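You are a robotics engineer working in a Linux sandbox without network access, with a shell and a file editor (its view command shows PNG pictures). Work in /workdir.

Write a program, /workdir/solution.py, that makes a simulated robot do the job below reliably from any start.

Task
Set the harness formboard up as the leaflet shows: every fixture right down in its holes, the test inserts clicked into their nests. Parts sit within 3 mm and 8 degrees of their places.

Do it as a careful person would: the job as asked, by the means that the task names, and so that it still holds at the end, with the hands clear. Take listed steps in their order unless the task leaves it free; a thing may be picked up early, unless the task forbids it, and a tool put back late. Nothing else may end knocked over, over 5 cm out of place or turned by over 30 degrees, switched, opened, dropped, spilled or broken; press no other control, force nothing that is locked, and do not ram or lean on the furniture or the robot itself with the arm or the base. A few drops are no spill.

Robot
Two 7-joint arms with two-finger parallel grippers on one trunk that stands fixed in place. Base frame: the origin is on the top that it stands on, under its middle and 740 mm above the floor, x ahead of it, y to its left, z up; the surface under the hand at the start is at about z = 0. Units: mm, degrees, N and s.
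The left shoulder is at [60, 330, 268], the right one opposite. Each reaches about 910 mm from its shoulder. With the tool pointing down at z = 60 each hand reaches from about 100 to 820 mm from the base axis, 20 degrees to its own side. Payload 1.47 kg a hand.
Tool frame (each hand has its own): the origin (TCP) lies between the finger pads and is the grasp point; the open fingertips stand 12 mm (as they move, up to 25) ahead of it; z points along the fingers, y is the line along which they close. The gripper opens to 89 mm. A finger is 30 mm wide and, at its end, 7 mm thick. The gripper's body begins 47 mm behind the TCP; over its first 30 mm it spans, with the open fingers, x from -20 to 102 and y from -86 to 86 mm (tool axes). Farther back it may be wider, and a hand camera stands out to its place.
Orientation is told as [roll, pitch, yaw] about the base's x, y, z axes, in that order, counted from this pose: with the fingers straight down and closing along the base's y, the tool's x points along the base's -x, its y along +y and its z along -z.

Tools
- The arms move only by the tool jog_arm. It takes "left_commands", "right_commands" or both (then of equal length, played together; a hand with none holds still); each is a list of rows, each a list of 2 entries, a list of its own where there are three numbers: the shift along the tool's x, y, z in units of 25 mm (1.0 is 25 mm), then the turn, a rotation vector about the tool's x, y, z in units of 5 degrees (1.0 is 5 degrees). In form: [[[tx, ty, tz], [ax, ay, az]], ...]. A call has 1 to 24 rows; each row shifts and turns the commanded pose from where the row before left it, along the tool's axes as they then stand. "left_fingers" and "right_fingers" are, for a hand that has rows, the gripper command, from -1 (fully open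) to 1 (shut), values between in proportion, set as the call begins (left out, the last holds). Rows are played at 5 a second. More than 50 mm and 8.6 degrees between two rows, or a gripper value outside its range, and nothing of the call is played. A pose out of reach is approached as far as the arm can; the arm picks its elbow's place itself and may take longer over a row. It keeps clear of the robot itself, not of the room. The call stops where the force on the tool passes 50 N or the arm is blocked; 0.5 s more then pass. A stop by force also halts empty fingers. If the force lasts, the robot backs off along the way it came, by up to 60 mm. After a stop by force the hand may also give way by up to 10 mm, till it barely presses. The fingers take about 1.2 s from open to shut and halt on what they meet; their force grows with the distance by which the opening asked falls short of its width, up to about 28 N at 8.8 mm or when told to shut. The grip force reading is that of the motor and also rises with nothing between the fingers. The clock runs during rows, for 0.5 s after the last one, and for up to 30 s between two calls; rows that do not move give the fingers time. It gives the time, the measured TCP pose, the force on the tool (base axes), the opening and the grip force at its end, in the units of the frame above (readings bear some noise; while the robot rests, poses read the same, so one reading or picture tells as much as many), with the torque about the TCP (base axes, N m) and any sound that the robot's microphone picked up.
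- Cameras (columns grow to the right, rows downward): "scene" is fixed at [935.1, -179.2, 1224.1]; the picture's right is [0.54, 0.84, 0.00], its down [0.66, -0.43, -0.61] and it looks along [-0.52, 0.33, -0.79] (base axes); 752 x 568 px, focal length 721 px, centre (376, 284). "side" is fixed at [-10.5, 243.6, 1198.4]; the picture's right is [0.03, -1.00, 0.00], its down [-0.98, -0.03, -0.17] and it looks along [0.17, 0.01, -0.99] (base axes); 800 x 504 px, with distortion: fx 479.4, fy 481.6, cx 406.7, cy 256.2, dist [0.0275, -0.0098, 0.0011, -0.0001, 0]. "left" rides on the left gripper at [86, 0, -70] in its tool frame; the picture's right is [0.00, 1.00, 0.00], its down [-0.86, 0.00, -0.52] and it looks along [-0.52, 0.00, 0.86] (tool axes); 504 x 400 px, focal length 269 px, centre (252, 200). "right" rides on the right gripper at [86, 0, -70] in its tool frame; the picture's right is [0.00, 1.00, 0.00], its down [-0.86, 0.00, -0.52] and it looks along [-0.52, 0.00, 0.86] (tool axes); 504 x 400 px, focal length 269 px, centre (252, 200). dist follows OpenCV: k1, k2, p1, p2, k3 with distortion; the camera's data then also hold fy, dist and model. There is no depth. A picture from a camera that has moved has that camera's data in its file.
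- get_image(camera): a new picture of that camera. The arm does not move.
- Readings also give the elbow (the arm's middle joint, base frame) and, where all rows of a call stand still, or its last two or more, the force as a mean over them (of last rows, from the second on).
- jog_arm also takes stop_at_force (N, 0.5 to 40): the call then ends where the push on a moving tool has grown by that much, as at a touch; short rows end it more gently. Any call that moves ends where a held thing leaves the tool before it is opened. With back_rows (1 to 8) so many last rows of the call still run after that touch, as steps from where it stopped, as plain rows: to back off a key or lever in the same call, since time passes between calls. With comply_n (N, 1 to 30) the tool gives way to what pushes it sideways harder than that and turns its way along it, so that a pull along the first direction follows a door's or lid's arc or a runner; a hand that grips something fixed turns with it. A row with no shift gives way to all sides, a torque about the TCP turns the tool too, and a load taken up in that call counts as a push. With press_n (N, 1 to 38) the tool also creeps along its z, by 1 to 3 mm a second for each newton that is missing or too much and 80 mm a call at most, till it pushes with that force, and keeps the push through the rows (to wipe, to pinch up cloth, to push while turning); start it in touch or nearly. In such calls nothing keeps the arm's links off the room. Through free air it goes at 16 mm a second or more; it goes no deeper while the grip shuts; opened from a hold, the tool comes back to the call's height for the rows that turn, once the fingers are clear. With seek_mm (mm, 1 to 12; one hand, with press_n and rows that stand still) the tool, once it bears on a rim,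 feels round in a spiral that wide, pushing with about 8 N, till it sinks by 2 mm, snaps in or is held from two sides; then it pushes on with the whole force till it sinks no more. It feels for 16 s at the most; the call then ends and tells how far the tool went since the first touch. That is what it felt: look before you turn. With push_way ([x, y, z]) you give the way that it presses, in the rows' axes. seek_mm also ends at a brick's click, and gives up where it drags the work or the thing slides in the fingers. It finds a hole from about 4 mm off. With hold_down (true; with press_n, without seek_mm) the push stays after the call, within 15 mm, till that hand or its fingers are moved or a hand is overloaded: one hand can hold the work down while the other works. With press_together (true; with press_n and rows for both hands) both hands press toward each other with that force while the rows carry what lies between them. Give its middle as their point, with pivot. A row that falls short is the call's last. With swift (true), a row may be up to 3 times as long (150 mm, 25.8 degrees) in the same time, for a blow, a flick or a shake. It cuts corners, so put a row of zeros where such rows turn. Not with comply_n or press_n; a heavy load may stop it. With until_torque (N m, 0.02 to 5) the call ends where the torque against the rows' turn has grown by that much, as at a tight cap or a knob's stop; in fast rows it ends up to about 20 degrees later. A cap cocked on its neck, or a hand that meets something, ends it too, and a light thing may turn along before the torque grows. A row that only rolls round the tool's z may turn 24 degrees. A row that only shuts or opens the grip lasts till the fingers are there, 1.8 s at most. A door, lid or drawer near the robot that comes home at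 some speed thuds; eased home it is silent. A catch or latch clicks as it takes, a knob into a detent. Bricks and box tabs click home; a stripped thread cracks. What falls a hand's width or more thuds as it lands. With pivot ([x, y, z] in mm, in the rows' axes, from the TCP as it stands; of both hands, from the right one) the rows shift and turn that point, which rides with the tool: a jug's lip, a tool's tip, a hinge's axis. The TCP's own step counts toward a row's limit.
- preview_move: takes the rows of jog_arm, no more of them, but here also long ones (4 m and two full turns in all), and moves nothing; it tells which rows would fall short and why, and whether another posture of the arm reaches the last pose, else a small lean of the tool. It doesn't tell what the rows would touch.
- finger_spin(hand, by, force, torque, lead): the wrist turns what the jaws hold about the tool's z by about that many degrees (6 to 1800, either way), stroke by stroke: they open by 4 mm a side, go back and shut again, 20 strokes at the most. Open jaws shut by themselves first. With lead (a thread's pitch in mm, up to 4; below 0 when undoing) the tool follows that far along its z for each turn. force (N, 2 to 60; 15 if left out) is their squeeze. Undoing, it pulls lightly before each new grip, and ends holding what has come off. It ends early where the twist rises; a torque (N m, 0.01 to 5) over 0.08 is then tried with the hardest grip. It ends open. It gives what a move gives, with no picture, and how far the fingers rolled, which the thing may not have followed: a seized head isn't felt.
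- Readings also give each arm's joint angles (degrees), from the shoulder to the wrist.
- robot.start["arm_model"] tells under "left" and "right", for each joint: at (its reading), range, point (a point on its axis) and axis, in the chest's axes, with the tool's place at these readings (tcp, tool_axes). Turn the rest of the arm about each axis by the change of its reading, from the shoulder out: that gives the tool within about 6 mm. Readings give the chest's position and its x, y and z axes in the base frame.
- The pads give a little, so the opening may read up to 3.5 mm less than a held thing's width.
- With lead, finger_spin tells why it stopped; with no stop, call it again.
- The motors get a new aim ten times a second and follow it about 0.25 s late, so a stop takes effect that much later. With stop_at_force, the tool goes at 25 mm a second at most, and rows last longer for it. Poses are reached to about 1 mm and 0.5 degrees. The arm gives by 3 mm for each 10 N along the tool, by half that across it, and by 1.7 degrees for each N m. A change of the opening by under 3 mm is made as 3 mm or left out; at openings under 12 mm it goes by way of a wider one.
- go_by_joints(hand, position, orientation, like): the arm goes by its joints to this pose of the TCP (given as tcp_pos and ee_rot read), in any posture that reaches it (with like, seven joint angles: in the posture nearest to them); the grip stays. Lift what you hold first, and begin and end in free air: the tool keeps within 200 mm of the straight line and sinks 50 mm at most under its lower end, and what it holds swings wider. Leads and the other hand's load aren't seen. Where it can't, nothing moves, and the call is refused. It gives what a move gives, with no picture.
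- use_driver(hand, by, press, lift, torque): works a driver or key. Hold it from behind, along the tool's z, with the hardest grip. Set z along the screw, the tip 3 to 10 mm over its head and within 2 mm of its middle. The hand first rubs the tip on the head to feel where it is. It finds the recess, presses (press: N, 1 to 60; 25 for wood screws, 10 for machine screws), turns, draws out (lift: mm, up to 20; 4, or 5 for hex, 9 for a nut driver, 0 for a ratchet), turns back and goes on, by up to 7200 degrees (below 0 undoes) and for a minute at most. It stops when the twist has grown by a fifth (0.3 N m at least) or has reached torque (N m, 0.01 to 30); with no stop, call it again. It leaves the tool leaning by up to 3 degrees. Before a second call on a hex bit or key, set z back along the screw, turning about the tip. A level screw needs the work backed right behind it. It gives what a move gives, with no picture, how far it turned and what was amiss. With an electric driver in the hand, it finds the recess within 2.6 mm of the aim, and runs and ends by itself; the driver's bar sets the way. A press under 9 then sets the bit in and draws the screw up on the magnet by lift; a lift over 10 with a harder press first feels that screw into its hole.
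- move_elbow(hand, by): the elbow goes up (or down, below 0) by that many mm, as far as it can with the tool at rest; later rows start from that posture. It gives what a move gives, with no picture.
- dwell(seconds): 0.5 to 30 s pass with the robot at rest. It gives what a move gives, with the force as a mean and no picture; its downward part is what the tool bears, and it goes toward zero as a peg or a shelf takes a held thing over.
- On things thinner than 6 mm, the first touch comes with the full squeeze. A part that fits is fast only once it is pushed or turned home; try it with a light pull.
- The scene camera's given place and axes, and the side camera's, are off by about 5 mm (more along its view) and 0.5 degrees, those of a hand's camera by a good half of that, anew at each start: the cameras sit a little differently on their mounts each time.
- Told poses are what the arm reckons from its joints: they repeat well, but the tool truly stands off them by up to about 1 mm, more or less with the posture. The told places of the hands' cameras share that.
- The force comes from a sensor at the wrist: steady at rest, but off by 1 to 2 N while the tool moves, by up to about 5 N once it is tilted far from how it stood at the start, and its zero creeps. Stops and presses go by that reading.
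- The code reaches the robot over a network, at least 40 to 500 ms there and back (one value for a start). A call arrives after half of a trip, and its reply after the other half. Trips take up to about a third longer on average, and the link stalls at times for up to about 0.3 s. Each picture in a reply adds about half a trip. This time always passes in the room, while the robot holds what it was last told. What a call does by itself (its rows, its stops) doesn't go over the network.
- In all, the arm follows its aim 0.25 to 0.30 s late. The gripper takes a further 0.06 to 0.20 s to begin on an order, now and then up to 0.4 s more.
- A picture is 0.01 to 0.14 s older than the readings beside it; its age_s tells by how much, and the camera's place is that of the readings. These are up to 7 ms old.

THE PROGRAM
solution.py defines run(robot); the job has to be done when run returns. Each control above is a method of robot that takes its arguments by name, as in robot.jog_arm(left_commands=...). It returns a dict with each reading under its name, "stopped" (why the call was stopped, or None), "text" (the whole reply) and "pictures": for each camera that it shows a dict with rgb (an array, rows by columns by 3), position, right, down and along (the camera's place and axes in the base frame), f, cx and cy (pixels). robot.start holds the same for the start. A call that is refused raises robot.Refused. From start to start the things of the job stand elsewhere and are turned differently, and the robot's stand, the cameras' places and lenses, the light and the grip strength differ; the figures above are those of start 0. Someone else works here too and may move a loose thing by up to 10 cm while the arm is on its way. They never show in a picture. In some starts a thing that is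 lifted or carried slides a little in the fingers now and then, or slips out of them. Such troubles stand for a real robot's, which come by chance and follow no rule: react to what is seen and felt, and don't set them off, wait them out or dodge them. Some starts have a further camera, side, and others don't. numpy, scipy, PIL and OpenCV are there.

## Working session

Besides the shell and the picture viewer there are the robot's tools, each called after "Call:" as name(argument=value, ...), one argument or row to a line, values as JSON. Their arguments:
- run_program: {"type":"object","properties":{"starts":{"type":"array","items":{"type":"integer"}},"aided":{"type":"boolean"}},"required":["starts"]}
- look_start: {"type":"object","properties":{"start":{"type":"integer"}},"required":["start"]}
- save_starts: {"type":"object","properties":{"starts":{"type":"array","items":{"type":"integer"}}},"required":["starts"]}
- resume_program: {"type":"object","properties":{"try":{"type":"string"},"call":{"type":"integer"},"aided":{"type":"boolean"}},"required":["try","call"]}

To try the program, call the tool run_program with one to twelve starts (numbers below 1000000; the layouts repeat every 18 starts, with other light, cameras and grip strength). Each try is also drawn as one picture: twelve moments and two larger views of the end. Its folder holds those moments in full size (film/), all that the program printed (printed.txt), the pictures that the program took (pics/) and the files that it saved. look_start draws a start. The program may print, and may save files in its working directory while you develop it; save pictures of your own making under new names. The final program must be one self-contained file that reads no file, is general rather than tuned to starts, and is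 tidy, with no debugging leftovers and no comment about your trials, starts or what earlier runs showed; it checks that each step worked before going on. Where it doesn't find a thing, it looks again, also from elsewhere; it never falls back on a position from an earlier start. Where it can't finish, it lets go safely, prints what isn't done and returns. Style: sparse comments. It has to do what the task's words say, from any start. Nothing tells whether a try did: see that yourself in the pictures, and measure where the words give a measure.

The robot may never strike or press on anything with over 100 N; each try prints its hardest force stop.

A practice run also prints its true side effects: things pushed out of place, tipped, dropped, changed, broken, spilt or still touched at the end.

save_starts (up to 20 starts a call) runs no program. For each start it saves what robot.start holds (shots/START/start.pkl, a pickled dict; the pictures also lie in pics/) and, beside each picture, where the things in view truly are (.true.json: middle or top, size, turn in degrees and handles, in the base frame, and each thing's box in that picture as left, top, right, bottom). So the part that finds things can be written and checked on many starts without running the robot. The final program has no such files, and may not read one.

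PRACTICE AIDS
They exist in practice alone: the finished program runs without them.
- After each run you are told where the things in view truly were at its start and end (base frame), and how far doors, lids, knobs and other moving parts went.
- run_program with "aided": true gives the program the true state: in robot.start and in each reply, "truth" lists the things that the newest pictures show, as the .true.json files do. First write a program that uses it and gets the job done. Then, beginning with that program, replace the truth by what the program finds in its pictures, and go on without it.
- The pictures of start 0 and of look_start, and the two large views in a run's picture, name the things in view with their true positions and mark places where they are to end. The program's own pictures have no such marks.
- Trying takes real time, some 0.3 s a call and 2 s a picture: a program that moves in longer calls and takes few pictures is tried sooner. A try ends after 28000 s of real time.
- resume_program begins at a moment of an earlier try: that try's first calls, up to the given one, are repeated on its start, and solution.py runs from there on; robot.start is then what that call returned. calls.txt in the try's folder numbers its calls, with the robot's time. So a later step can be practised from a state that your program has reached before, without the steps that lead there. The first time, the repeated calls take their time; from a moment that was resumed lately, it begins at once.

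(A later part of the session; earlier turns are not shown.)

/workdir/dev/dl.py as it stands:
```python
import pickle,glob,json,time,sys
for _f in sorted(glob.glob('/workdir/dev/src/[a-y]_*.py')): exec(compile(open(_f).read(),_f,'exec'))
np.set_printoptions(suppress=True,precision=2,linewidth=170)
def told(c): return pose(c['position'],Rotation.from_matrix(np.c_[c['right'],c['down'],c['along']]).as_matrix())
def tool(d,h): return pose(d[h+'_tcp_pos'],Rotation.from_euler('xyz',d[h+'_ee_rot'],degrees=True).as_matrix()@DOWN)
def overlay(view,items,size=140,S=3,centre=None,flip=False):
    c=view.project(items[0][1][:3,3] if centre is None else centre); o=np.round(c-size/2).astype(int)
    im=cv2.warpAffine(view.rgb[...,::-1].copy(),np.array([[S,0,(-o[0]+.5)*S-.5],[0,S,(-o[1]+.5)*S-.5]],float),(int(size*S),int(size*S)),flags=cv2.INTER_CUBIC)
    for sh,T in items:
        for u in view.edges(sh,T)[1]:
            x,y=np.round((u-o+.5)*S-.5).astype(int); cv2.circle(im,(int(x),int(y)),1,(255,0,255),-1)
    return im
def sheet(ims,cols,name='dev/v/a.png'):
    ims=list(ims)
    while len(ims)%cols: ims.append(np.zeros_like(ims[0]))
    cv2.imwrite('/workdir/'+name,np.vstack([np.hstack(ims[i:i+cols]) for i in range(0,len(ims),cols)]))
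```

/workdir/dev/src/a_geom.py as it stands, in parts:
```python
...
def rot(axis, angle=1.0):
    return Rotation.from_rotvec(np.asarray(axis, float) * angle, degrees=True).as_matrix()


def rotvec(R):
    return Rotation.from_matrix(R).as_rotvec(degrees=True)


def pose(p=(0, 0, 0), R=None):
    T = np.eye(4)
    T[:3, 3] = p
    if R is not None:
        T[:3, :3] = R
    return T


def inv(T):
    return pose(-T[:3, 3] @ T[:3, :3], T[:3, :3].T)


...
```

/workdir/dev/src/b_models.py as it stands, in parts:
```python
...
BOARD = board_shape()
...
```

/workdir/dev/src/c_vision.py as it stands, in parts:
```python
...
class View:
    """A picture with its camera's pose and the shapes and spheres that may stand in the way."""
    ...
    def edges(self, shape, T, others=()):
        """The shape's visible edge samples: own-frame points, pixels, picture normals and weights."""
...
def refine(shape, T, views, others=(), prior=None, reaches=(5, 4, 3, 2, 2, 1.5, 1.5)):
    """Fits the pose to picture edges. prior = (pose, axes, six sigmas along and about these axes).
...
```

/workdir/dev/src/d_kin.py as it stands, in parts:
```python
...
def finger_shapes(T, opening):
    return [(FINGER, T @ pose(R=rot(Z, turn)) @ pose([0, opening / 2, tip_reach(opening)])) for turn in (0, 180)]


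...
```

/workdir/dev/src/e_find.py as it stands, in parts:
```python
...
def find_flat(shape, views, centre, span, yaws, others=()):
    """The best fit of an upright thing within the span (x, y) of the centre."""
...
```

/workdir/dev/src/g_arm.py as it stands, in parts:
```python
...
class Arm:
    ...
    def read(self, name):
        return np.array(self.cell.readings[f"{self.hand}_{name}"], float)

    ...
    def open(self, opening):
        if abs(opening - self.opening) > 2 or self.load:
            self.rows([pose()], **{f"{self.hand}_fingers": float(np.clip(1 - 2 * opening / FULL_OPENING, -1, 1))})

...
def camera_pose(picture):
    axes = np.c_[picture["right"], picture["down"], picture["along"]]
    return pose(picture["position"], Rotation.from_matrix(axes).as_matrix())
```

```bash
cd /workdir; ls runs/012_start13/pics | head -40 | tr '\n' ' '; cat runs/012_start13/pics/$(ls runs/012_start13/pics | grep json | head -3 | tail -1); cat >> dev/dl.py <<'E'
def picfile(f):
    c=json.load(open(f[:-4]+'.json')); c=c.get('camera',c) if isinstance(c.get('camera'),dict) else c
    c['rgb']=cv2.imread(f)[...,::-1].copy(); return c
def draw(view,items,S=1.0,others=()):
    im=cv2.resize(view.rgb[...,::-1],None,fx=S,fy=S,interpolation=cv2.INTER_CUBIC)
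    for sh,T in items:
        for u in view.edges(sh,T,others)[1]:
            x,y=np.round((u+.5)*S-.5).astype(int); cv2.circle(im,(int(x),int(y)),1 if S>1.3 else 0,(255,0,255),-1)
    return im
E
```

```text
000_left.json 000_left.png 000_right.json 000_right.png 000_scene.json 000_scene.png 000_side.json 000_side.png 010_scene.json 010_scene.png 017_left.json 017_left.png 028_right.json 028_right.png 032_right.json 032_right.png 036_right.json 036_right.png 040_right.json 040_right.png 045_right.json 045_right.png 049_right.json 049_right.png 053_right.json 053_right.png 057_right.json 057_right.png 062_right.json 062_right.png 066_right.json 066_right.png 070_right.json 070_right.png {"position": [1724.4, -182.0, 1087.6], "right": [-0.01, 0.9999, 0.0], "down": [0.5427, 0.0055, -0.8399], "along": [-0.8399, -0.0084, -0.5427], "f": 780.3, "cx": 376.0, "cy": 284.0, "age_s": 0.025}
```

```bash
cd /workdir; cat > /tmp/t.py <<'E'
exec(open('/workdir/dev/dl.py').read())
M=pose([86,0,-70.3],rot([-24.41,-24.41,87.57])); B=pose([320.13,-201.96,0]); ims=[]
for f in sorted(glob.glob('runs/012_start13/pics/0[3-7]*_right.png')):
    c=picfile(f); C=camera_pose(c); v=View(c,C,finger_shapes(C@inv(M),88.8),slack=0.01)
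    T0=find_flat(BOARD,[v],B[:3,3],(20,20),np.arange(-1,2))[0]
    T,fit=refine(BOARD,T0,[v],reaches=(6,4,3,2,2,1.5,1.5,1.2)); print(T0[:3,3],T[:3,3],rotvec(T[:3,:3]),fit)
    ims.append(draw(v,[(BOARD,T)],1.2))
sheet([ims[i] for i in (0,3,5,6,7,8)],3)
E
python3 /tmp/t.py
```

```text
[ 324.67 -198.09    0.18] [ 324.65 -198.09    0.2 ] [0.01 0.14 0.03] 0.942771109408181
[ 323.85 -201.31   -0.04] [ 323.86 -201.19   -0.21] [-0.26 -0.17  0.03] 0.9225910627509507
[ 325.85 -201.21    0.19] [ 325.85 -201.15    0.22] [-0.03 -0.06 -0.  ] 0.9292351173012233
[ 326.22 -199.43    0.21] [ 326.31 -198.4     0.62] [0.3  0.03 0.03] 0.8296165250333503
[ 322.11 -200.32   -0.18] [ 321.55 -200.8    -0.81] [-0.4   0.32  0.26] 0.8559755928624486
[ 321.19 -194.92   -0.82] [ 319.43 -195.02   -2.79] [ 0.19  0.76 -0.26] 0.7015322363888431
[ 326.72 -194.64    0.09] [ 326.89 -194.7    -0.36] [ 0.05 -0.5  -0.03] 0.7327551355535565
[ 320.11 -196.44    1.27] [ 319.08 -195.6     3.79] [ 0.38 -0.14  0.05] 0.5901598724271161
[ 324.11 -200.94    0.53] [ 325.26 -201.73   -0.13] [-0.17 -0.22  0.02] 0.8491270775229226
[ 324.75 -198.3     0.2 ] [ 324.7  -198.31    0.2 ] [0.13 0.23 0.11] 0.8928018362965628
```

View /workdir/dev/v/a.png

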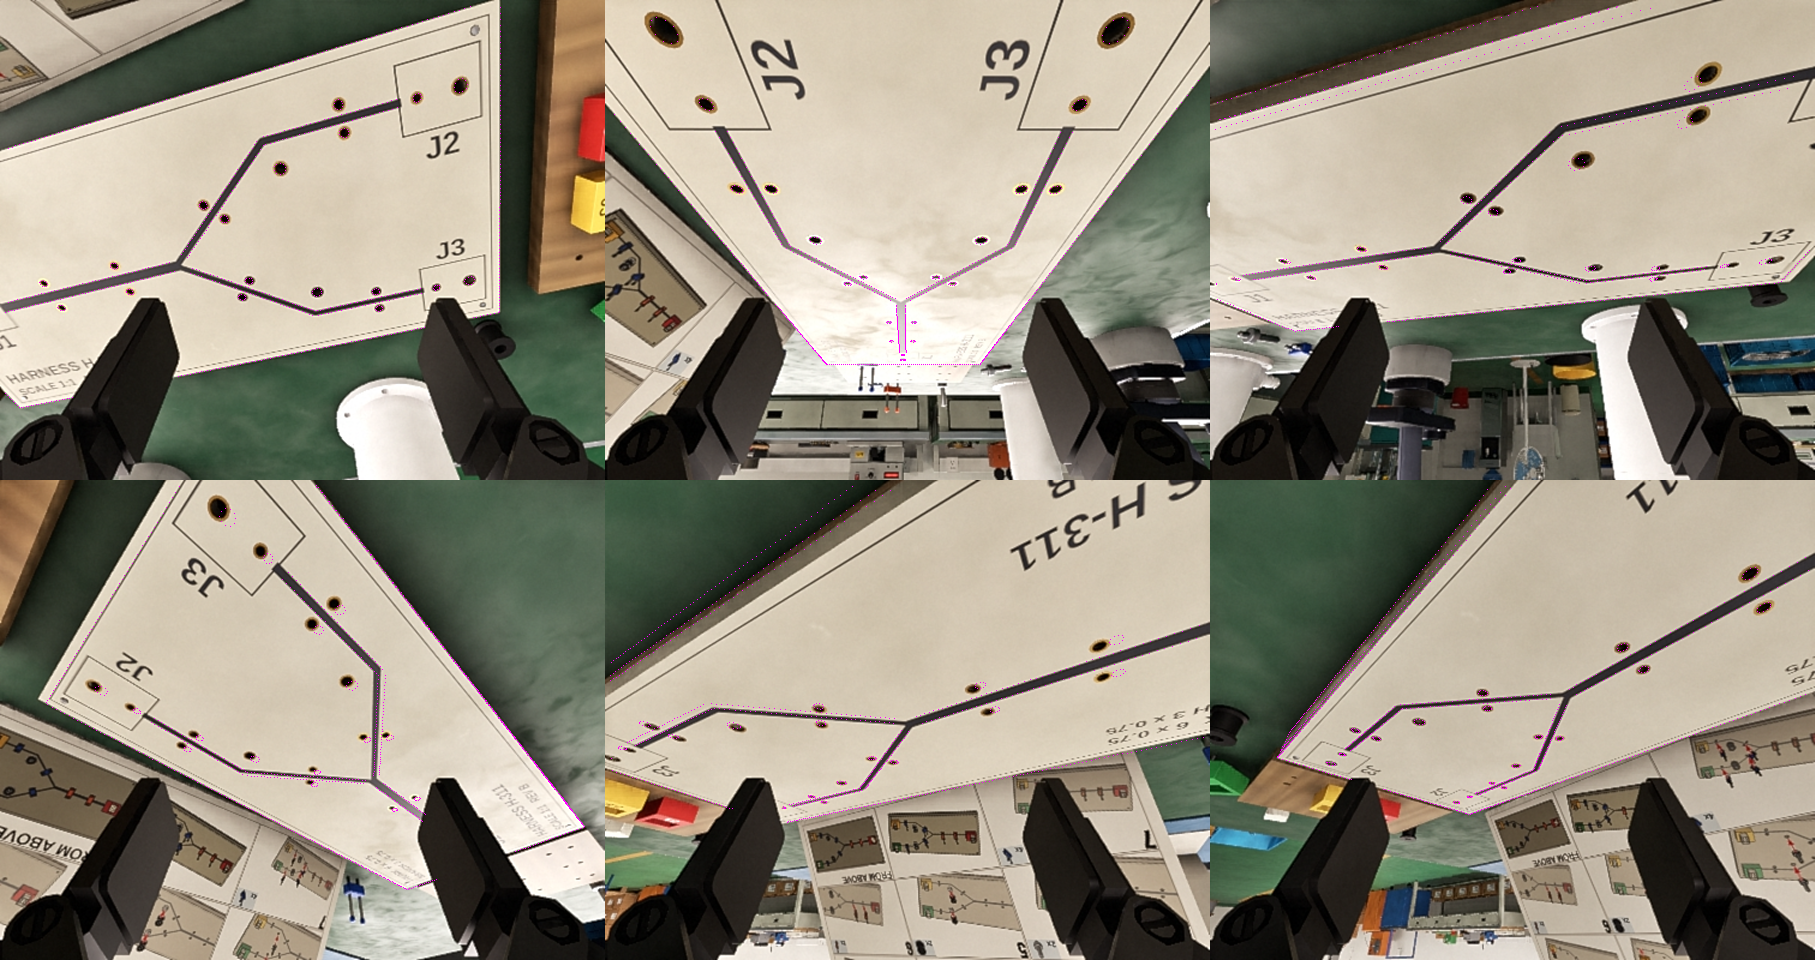

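```bash
cd /workdir && wc -l dev/src/*.py dev/*.py && cat dev/src/a_geom.py dev/src/b_models.py
```

```text
   82 dev/src/a_geom.py
  175 dev/src/b_models.py
  162 dev/src/c_vision.py
  120 dev/src/d_kin.py
   40 dev/src/e_find.py
  230 dev/src/g_arm.py
  101 dev/src/h_cell.py
   10 dev/crop.py
   53 dev/dims.py
   25 dev/dl.py
   20 dev/fake.py
   10 dev/lst.py
   13 dev/mont.py
   38 dev/x1.py
   35 dev/x2.py
   47 dev/xlib.py
 1161 total
"""Sets up the harness formboard: nests, inserts, posts, sleeves, orange forks, blue forks."""
import itertools

import cv2
import numpy as np
from numpy.lib.stride_tricks import sliding_window_view
from scipy import ndimage
from scipy.optimize import least_squares
from scipy.sparse.csgraph import dijkstra
from scipy.spatial import ConvexHull
from scipy.spatial.transform import Rotation

# ---------------------------------------------------------------- geometry (mm, degrees)

X, Y, Z = np.eye(3)
DOWN = np.diag([-1.0, 1.0, -1.0])
HANDS = ("left", "right")


def unit(v):
    v = np.asarray(v, float)
    return v / np.maximum(np.linalg.norm(v, axis=-1, keepdims=True), 1e-9)


def rot(axis, angle=1.0):
    return Rotation.from_rotvec(np.asarray(axis, float) * angle, degrees=True).as_matrix()


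def rotvec(R):
    return Rotation.from_matrix(R).as_rotvec(degrees=True)


def pose(p=(0, 0, 0), R=None):
    T = np.eye(4)
    T[:3, 3] = p
    if R is not None:
        T[:3, :3] = R
    return T


def inv(T):
    return pose(-T[:3, 3] @ T[:3, :3], T[:3, :3].T)


def apply(T, points):
    return np.asarray(points, float) @ T[:3, :3].T + T[:3, 3]


def shifted(T, by):
    T = T.copy()
    T[..., :3, 3] += by
    return T


def gap(A, B):
    """Distance and angle between two poses."""
    return np.linalg.norm(A[:3, 3] - B[:3, 3]), np.linalg.norm(rotvec(A[:3, :3].T @ B[:3, :3]))


def blend(A, B, s):
    turn = rotvec(A[:3, :3].T @ B[:3, :3])
    return pose(A[:3, 3] + s * (B[:3, 3] - A[:3, 3]), A[:3, :3] @ rot(turn, s))


def align(a, b):
    """The shortest rotation that takes direction a to b."""
    axis = np.cross(a, b)
    if np.linalg.norm(axis) < 1e-8:
        axis = np.cross(a, [0.31, 0.53, 0.79])
    return rot(unit(axis), angle_between(a, b))


def angle_between(a, b):
    return np.degrees(np.arccos(np.clip(unit(a) @ unit(b), -1, 1)))


def grid(*axes):
    return np.array(list(itertools.product(*axes)), float)


def all_poses(places, turns):
    return np.array([pose(p, R) for p in places for R in turns])


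# ---------------------------------------------------------------- shapes

def block(x, y, z, chamfer=0.0):
    """Corners of a box from its (low, high) ranges; a single number is a half size."""
    box = np.array([(-s, s) if np.isscalar(s) else s for s in (x, y, z)], float)
    inner = box + [chamfer, -chamfer]
    return np.unique(np.vstack([grid(*np.where(np.eye(3)[k, :, None], box, inner)) for k in range(3)]), axis=0)


def ring(r, z, x=0.0, y=0.0, sides=16):
    a = np.arange(sides) * 2 * np.pi / sides
    return np.c_[x + r * np.cos(a), y + r * np.sin(a), np.full(sides, z)]


def lathe(profile, x=0.0, y=0.0, sides=16):
    return np.vstack([ring(r, z, x, y, sides) for r, z in profile])


def prism(outline, y):
    return np.array([(x, side, z) for x, z in outline for side in y], float)


def frame(x, y, z):
    return np.array([[x[0], y[0], z], [x[1], y[0], z], [x[1], y[1], z], [x[0], y[1], z]], float)


def stripe(a, b, width, z):
    side = unit([a[1] - b[1], b[0] - a[0]]) * width / 2
    return [np.c_[np.array([a, b]) + s * side, [z, z]] for s in (1, -1)]


def sphere_points(n):
    z, a = 1 - (2 * np.arange(n) + 1) / n, np.arange(n) * np.pi * (3 - 5 ** 0.5)
    return np.c_[np.sqrt(1 - z * z) * np.cos(a), np.sqrt(1 - z * z) * np.sin(a), z]


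DIRECTIONS = sphere_points(300)


class Shape:
    """Convex pieces (the first `painted` bear the colour) and drawn marks, sampled for matching with pictures."""

    def __init__(self, pieces, marks=(), painted=None, spacing=1.5, detail=64):
        self.pieces, self.painted, self.detail = pieces, pieces[:painted], detail
        planes, self.starts, edges, self.solids = [], [], [], []
        for vertices in pieces:
            hull = ConvexHull(vertices)
            _, first, face = np.unique(hull.equations.round(4) + 0.0, axis=0, return_index=True, return_inverse=True)
            self.starts.append(len(planes))
            face = face.ravel() + len(planes)
            planes += list(hull.equations[first])
            for i, neighbours in enumerate(hull.neighbors):
                for k, j in enumerate(neighbours):
                    if face[i] < face[j]:
                        a, b = vertices[np.delete(hull.simplices[i], k)]
                        bend = angle_between(planes[face[i]][:3], planes[face[j]][:3])
                        edges.append((a, b, face[i], face[j], 0.4 * (bend > 70) + 0.15 * (bend > 40)))
            low, high = vertices.min(0), vertices.max(0)
            middle, half = (low + high) / 2, (high - low) / 2
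            turned = np.hypot(*(vertices - middle)[:, :2].T).max() < 1.02 * half[0]
            self.solids.append((middle, half, turned))
        self.planes = np.array(planes)
        for line in marks:
            face = int(np.abs(np.c_[line, np.ones(len(line))] @ self.planes.T).max(0).argmin())
            pairs = zip(line, np.roll(line, -1, 0)) if len(line) > 2 else [line]
            edges += [(a, b, face, face, 1.0) for a, b in pairs]
        samples = []
        for a, b, f, g, crease in edges:
            length = np.linalg.norm(b - a)
            n = max(1, round(length / spacing))
            samples += [[*(a + (b - a) * (i + 0.5) / n), *unit(b - a), f, g, crease, length / n / spacing]
                        for i in range(n)]
        samples = np.array(samples)
        self.points, self.tangents, self.faces = samples[:, :3], samples[:, 3:6], samples[:, 6:8].astype(int)
        self.creases, self.lengths = samples[:, 8], samples[:, 9]
        self.vertices = np.vstack(pieces)
        self.radius = np.linalg.norm(self.vertices, axis=1).max()
        self.low, self.high = self.vertices.min(0), self.vertices.max(0)
        self.sketches = {}

    def hides(self, points, eye, shrink=0.15):
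        """Which of the points (own frame) this shape hides from the eye."""
        near = points @ self.planes[:, :3].T + self.planes[:, 3] + shrink
        far = self.planes[:, :3] @ eye + self.planes[:, 3] + shrink
        t = near / np.where(near == far, 1e-9, near - far)
        enter = np.where(near > 0, np.where(far > 0, 9, t), 0)
        leave = np.where((near <= 0) & (far > 0), t, 1)
        return (np.maximum.reduceat(enter, self.starts, 1) < np.minimum.reduceat(leave, self.starts, 1)).any(1)

    def outline(self, eye):
        """Indices and weights of the edge samples that the eye (own frame) sees."""
        front = (self.planes[:, :3] @ eye + self.planes[:, 3] > 0)[self.faces].sum(1)
        weight = np.where(front == 1, 1.0, (front == 2) * self.creases) * self.lengths
        index = np.flatnonzero(weight)
        index = index[~self.hides(self.points[index], eye)]
        return index, weight[index]

    def sketch(self, direction):
        """A fixed number of evenly spread edge samples as seen from one of DIRECTIONS."""
        if direction not in self.sketches:
            index, weight = self.outline(DIRECTIONS[direction] * 7 * self.radius)
            share = np.cumsum(weight) / weight.sum()
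            self.sketches[direction] = index[np.searchsorted(share, (np.arange(self.detail) + 0.5) / self.detail)]
        return self.sketches[direction]

    def distance(self, points):
        """Distance from points (own frame) to the boxes and cylinders round the pieces."""
        best = np.full(len(points), np.inf)
        for middle, half, turned in self.solids:
            d = np.abs(points - middle)
            d = np.c_[np.hypot(d[:, 0], d[:, 1]), d[:, 2]] - half[1:] if turned else d - half
            best = np.minimum(best, np.sqrt((np.maximum(d, 0) ** 2).sum(1)) + np.minimum(d.max(1), 0))
        return best


class Stand(Shape):
    """A shape of slanted pieces, whose distance goes by its faces."""

    def distance(self, points):
        return np.maximum.reduceat(points @ self.planes[:, :3].T + self.planes[:, 3], self.starts, 1).min(1)


def fork_shape(span):
    base = block(8, span + 6, (-19.5, -5.5), 1.45)
    caps = [lathe([(2.7, 23.7), (4, 25.6), (4, 29.5), (2.1, 31.5)], 0, y, 12) for y in (-span, span)]
    prongs = [lathe([(2.5, -6), (2.5, 24)], 0, y, 12) for y in (-span, span)]
    pins = [lathe([(2.2, -31.5), (2.9, -30.3), (2.9, -19)], 0, y, 12) for y in (-span, span)]
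    return Shape([base, *caps, *prongs, *pins], painted=3)


NEST = Shape([block(24, 20, (-4, 16)), lathe([(3.2, -16), (3.9, -14.8), (3.9, -3)], 13.5, 0, 12),
              lathe([(1.8, -16), (2.4, -14.8), (2.4, -3)], -13.5, 0, 12)],
             [frame((-6.5, 16.5), (-14.5, 14.5), 16)], painted=1)
INSERT = Shape([block(11, 14, 15, 0.6)], [frame((-9.4, 9.4), (-12.5, 12.5), 15)])
POST = Shape([lathe([(9.5, -17), (9.5, -8), (8.5, -7)], sides=20), lathe([(5, -8), (5, 26.5), (3, 29)]),
              lathe([(3.2, -29), (3.9, -27.8), (3.9, -16)], sides=12)], painted=2)
SLEEVE = Shape([lathe([(13.4, s * 13), (13.4, s * 11), (11.2, s * 9.5)], sides=24) for s in (-1, 1)]
               + [lathe([(11.2, -12), (11.2, 12)], sides=24)], [ring(5.3, 13), ring(5.3, -13)])
WIDE_FORK, NARROW_FORK = fork_shape(13), fork_shape(9)

BOARD_TOP, RACK_TOP = 28.0, 16.0
PINS = {NEST: [(13.5, 0, 8.3), (-13.5, 0, 5.3)], POST: [(0, 0, 8.3)],
        WIDE_FORK: [(0, 13, 6.2), (0, -13, 6.2)], NARROW_FORK: [(0, 9, 6.2), (0, -9, 6.2)]}
# The leaflet's plan in the board's frame, in its order: part, place, turn.
PLAN = [("red nest", (0, 200, 32), 90), ("green nest", (75, -203, 32), -90), ("yellow nest", (-75, -203, 32), -90),
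        ("insert", (0, 205, 52), 90), ("insert", (75, -208, 52), -90), ("insert", (-75, -208, 52), -90),
        ("post", (54, -92, 45), 0), ("post", (-54, -92, 45), 0),
        ("sleeve", (54, -92, 51), 0), ("sleeve", (-54, -92, 51), 0),
        ("orange fork", (0, 125, 47.5), 90), ("orange fork", (0, 60, 47.5), 90),
        ("blue fork", (35.5, -35, 47.5), -51.7), ("blue fork", (-35.5, -35, 47.5), 51.7),
        ("blue fork", (75, -140, 47.5), 90), ("blue fork", (-75, -140, 47.5), 90)]
SHAPES = {"red nest": NEST, "green nest": NEST, "yellow nest": NEST, "insert": INSERT, "post": POST,
          "sleeve": SLEEVE, "orange fork": WIDE_FORK, "blue fork": NARROW_FORK}


def board_shape():
    marks = stripe((0, 14), (0, 176), 8.6, BOARD_TOP)
    for x in (-75, 75):
        marks += stripe((0.08 * x, 2.4), (x, -85), 5, BOARD_TOP) + stripe((x, -86), (x, -178), 5, BOARD_TOP)
    for name, place, turn in PLAN:
        for x, y, bore in PINS.get(SHAPES[name], ()):
            marks.append(ring(bore / 2, BOARD_TOP, *(place + rot(Z, turn) @ [x, y, 0])[:2], 10))
    return Shape([block(115.2, 240.4, (20, BOARD_TOP)), block(115, 240, (0, 20))], marks, spacing=3, detail=240)


BOARD = board_shape()
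RACK = Shape([block(115, 85, (0, RACK_TOP))], spacing=4, detail=100)
LEAFLET = Stand([prism([(-96.5, 2), (-93, 0), (58, 263), (54.5, 265)], (-210, 210)), block(96.5, 210, (0, 2))]
                + [prism([(-90, 2), (85, 2), (22, 200)], (y - 2, y + 2)) for y in (-125, 125)], spacing=6, detail=200)
COLUMN = Shape([lathe([(63, 0), (63, 12)]), lathe([(50, 0), (50, 230)]), block((-100, -40), 25, (0, 45))], spacing=50)
MAST = Stand([lathe([(48, 0), (48, 45), (40, 85)]), block((-115, 52), 26, (70, 125), 8),
              np.vstack([ring(20, 100, -12), ring(20, 1000, -226)])], spacing=50)
FINGER = Shape([block(15, (0, 7), (-42, 0)), block(9, (0, 14), (-42, -11)), block(9, (0, 22), (-60, -36))], spacing=50)
```

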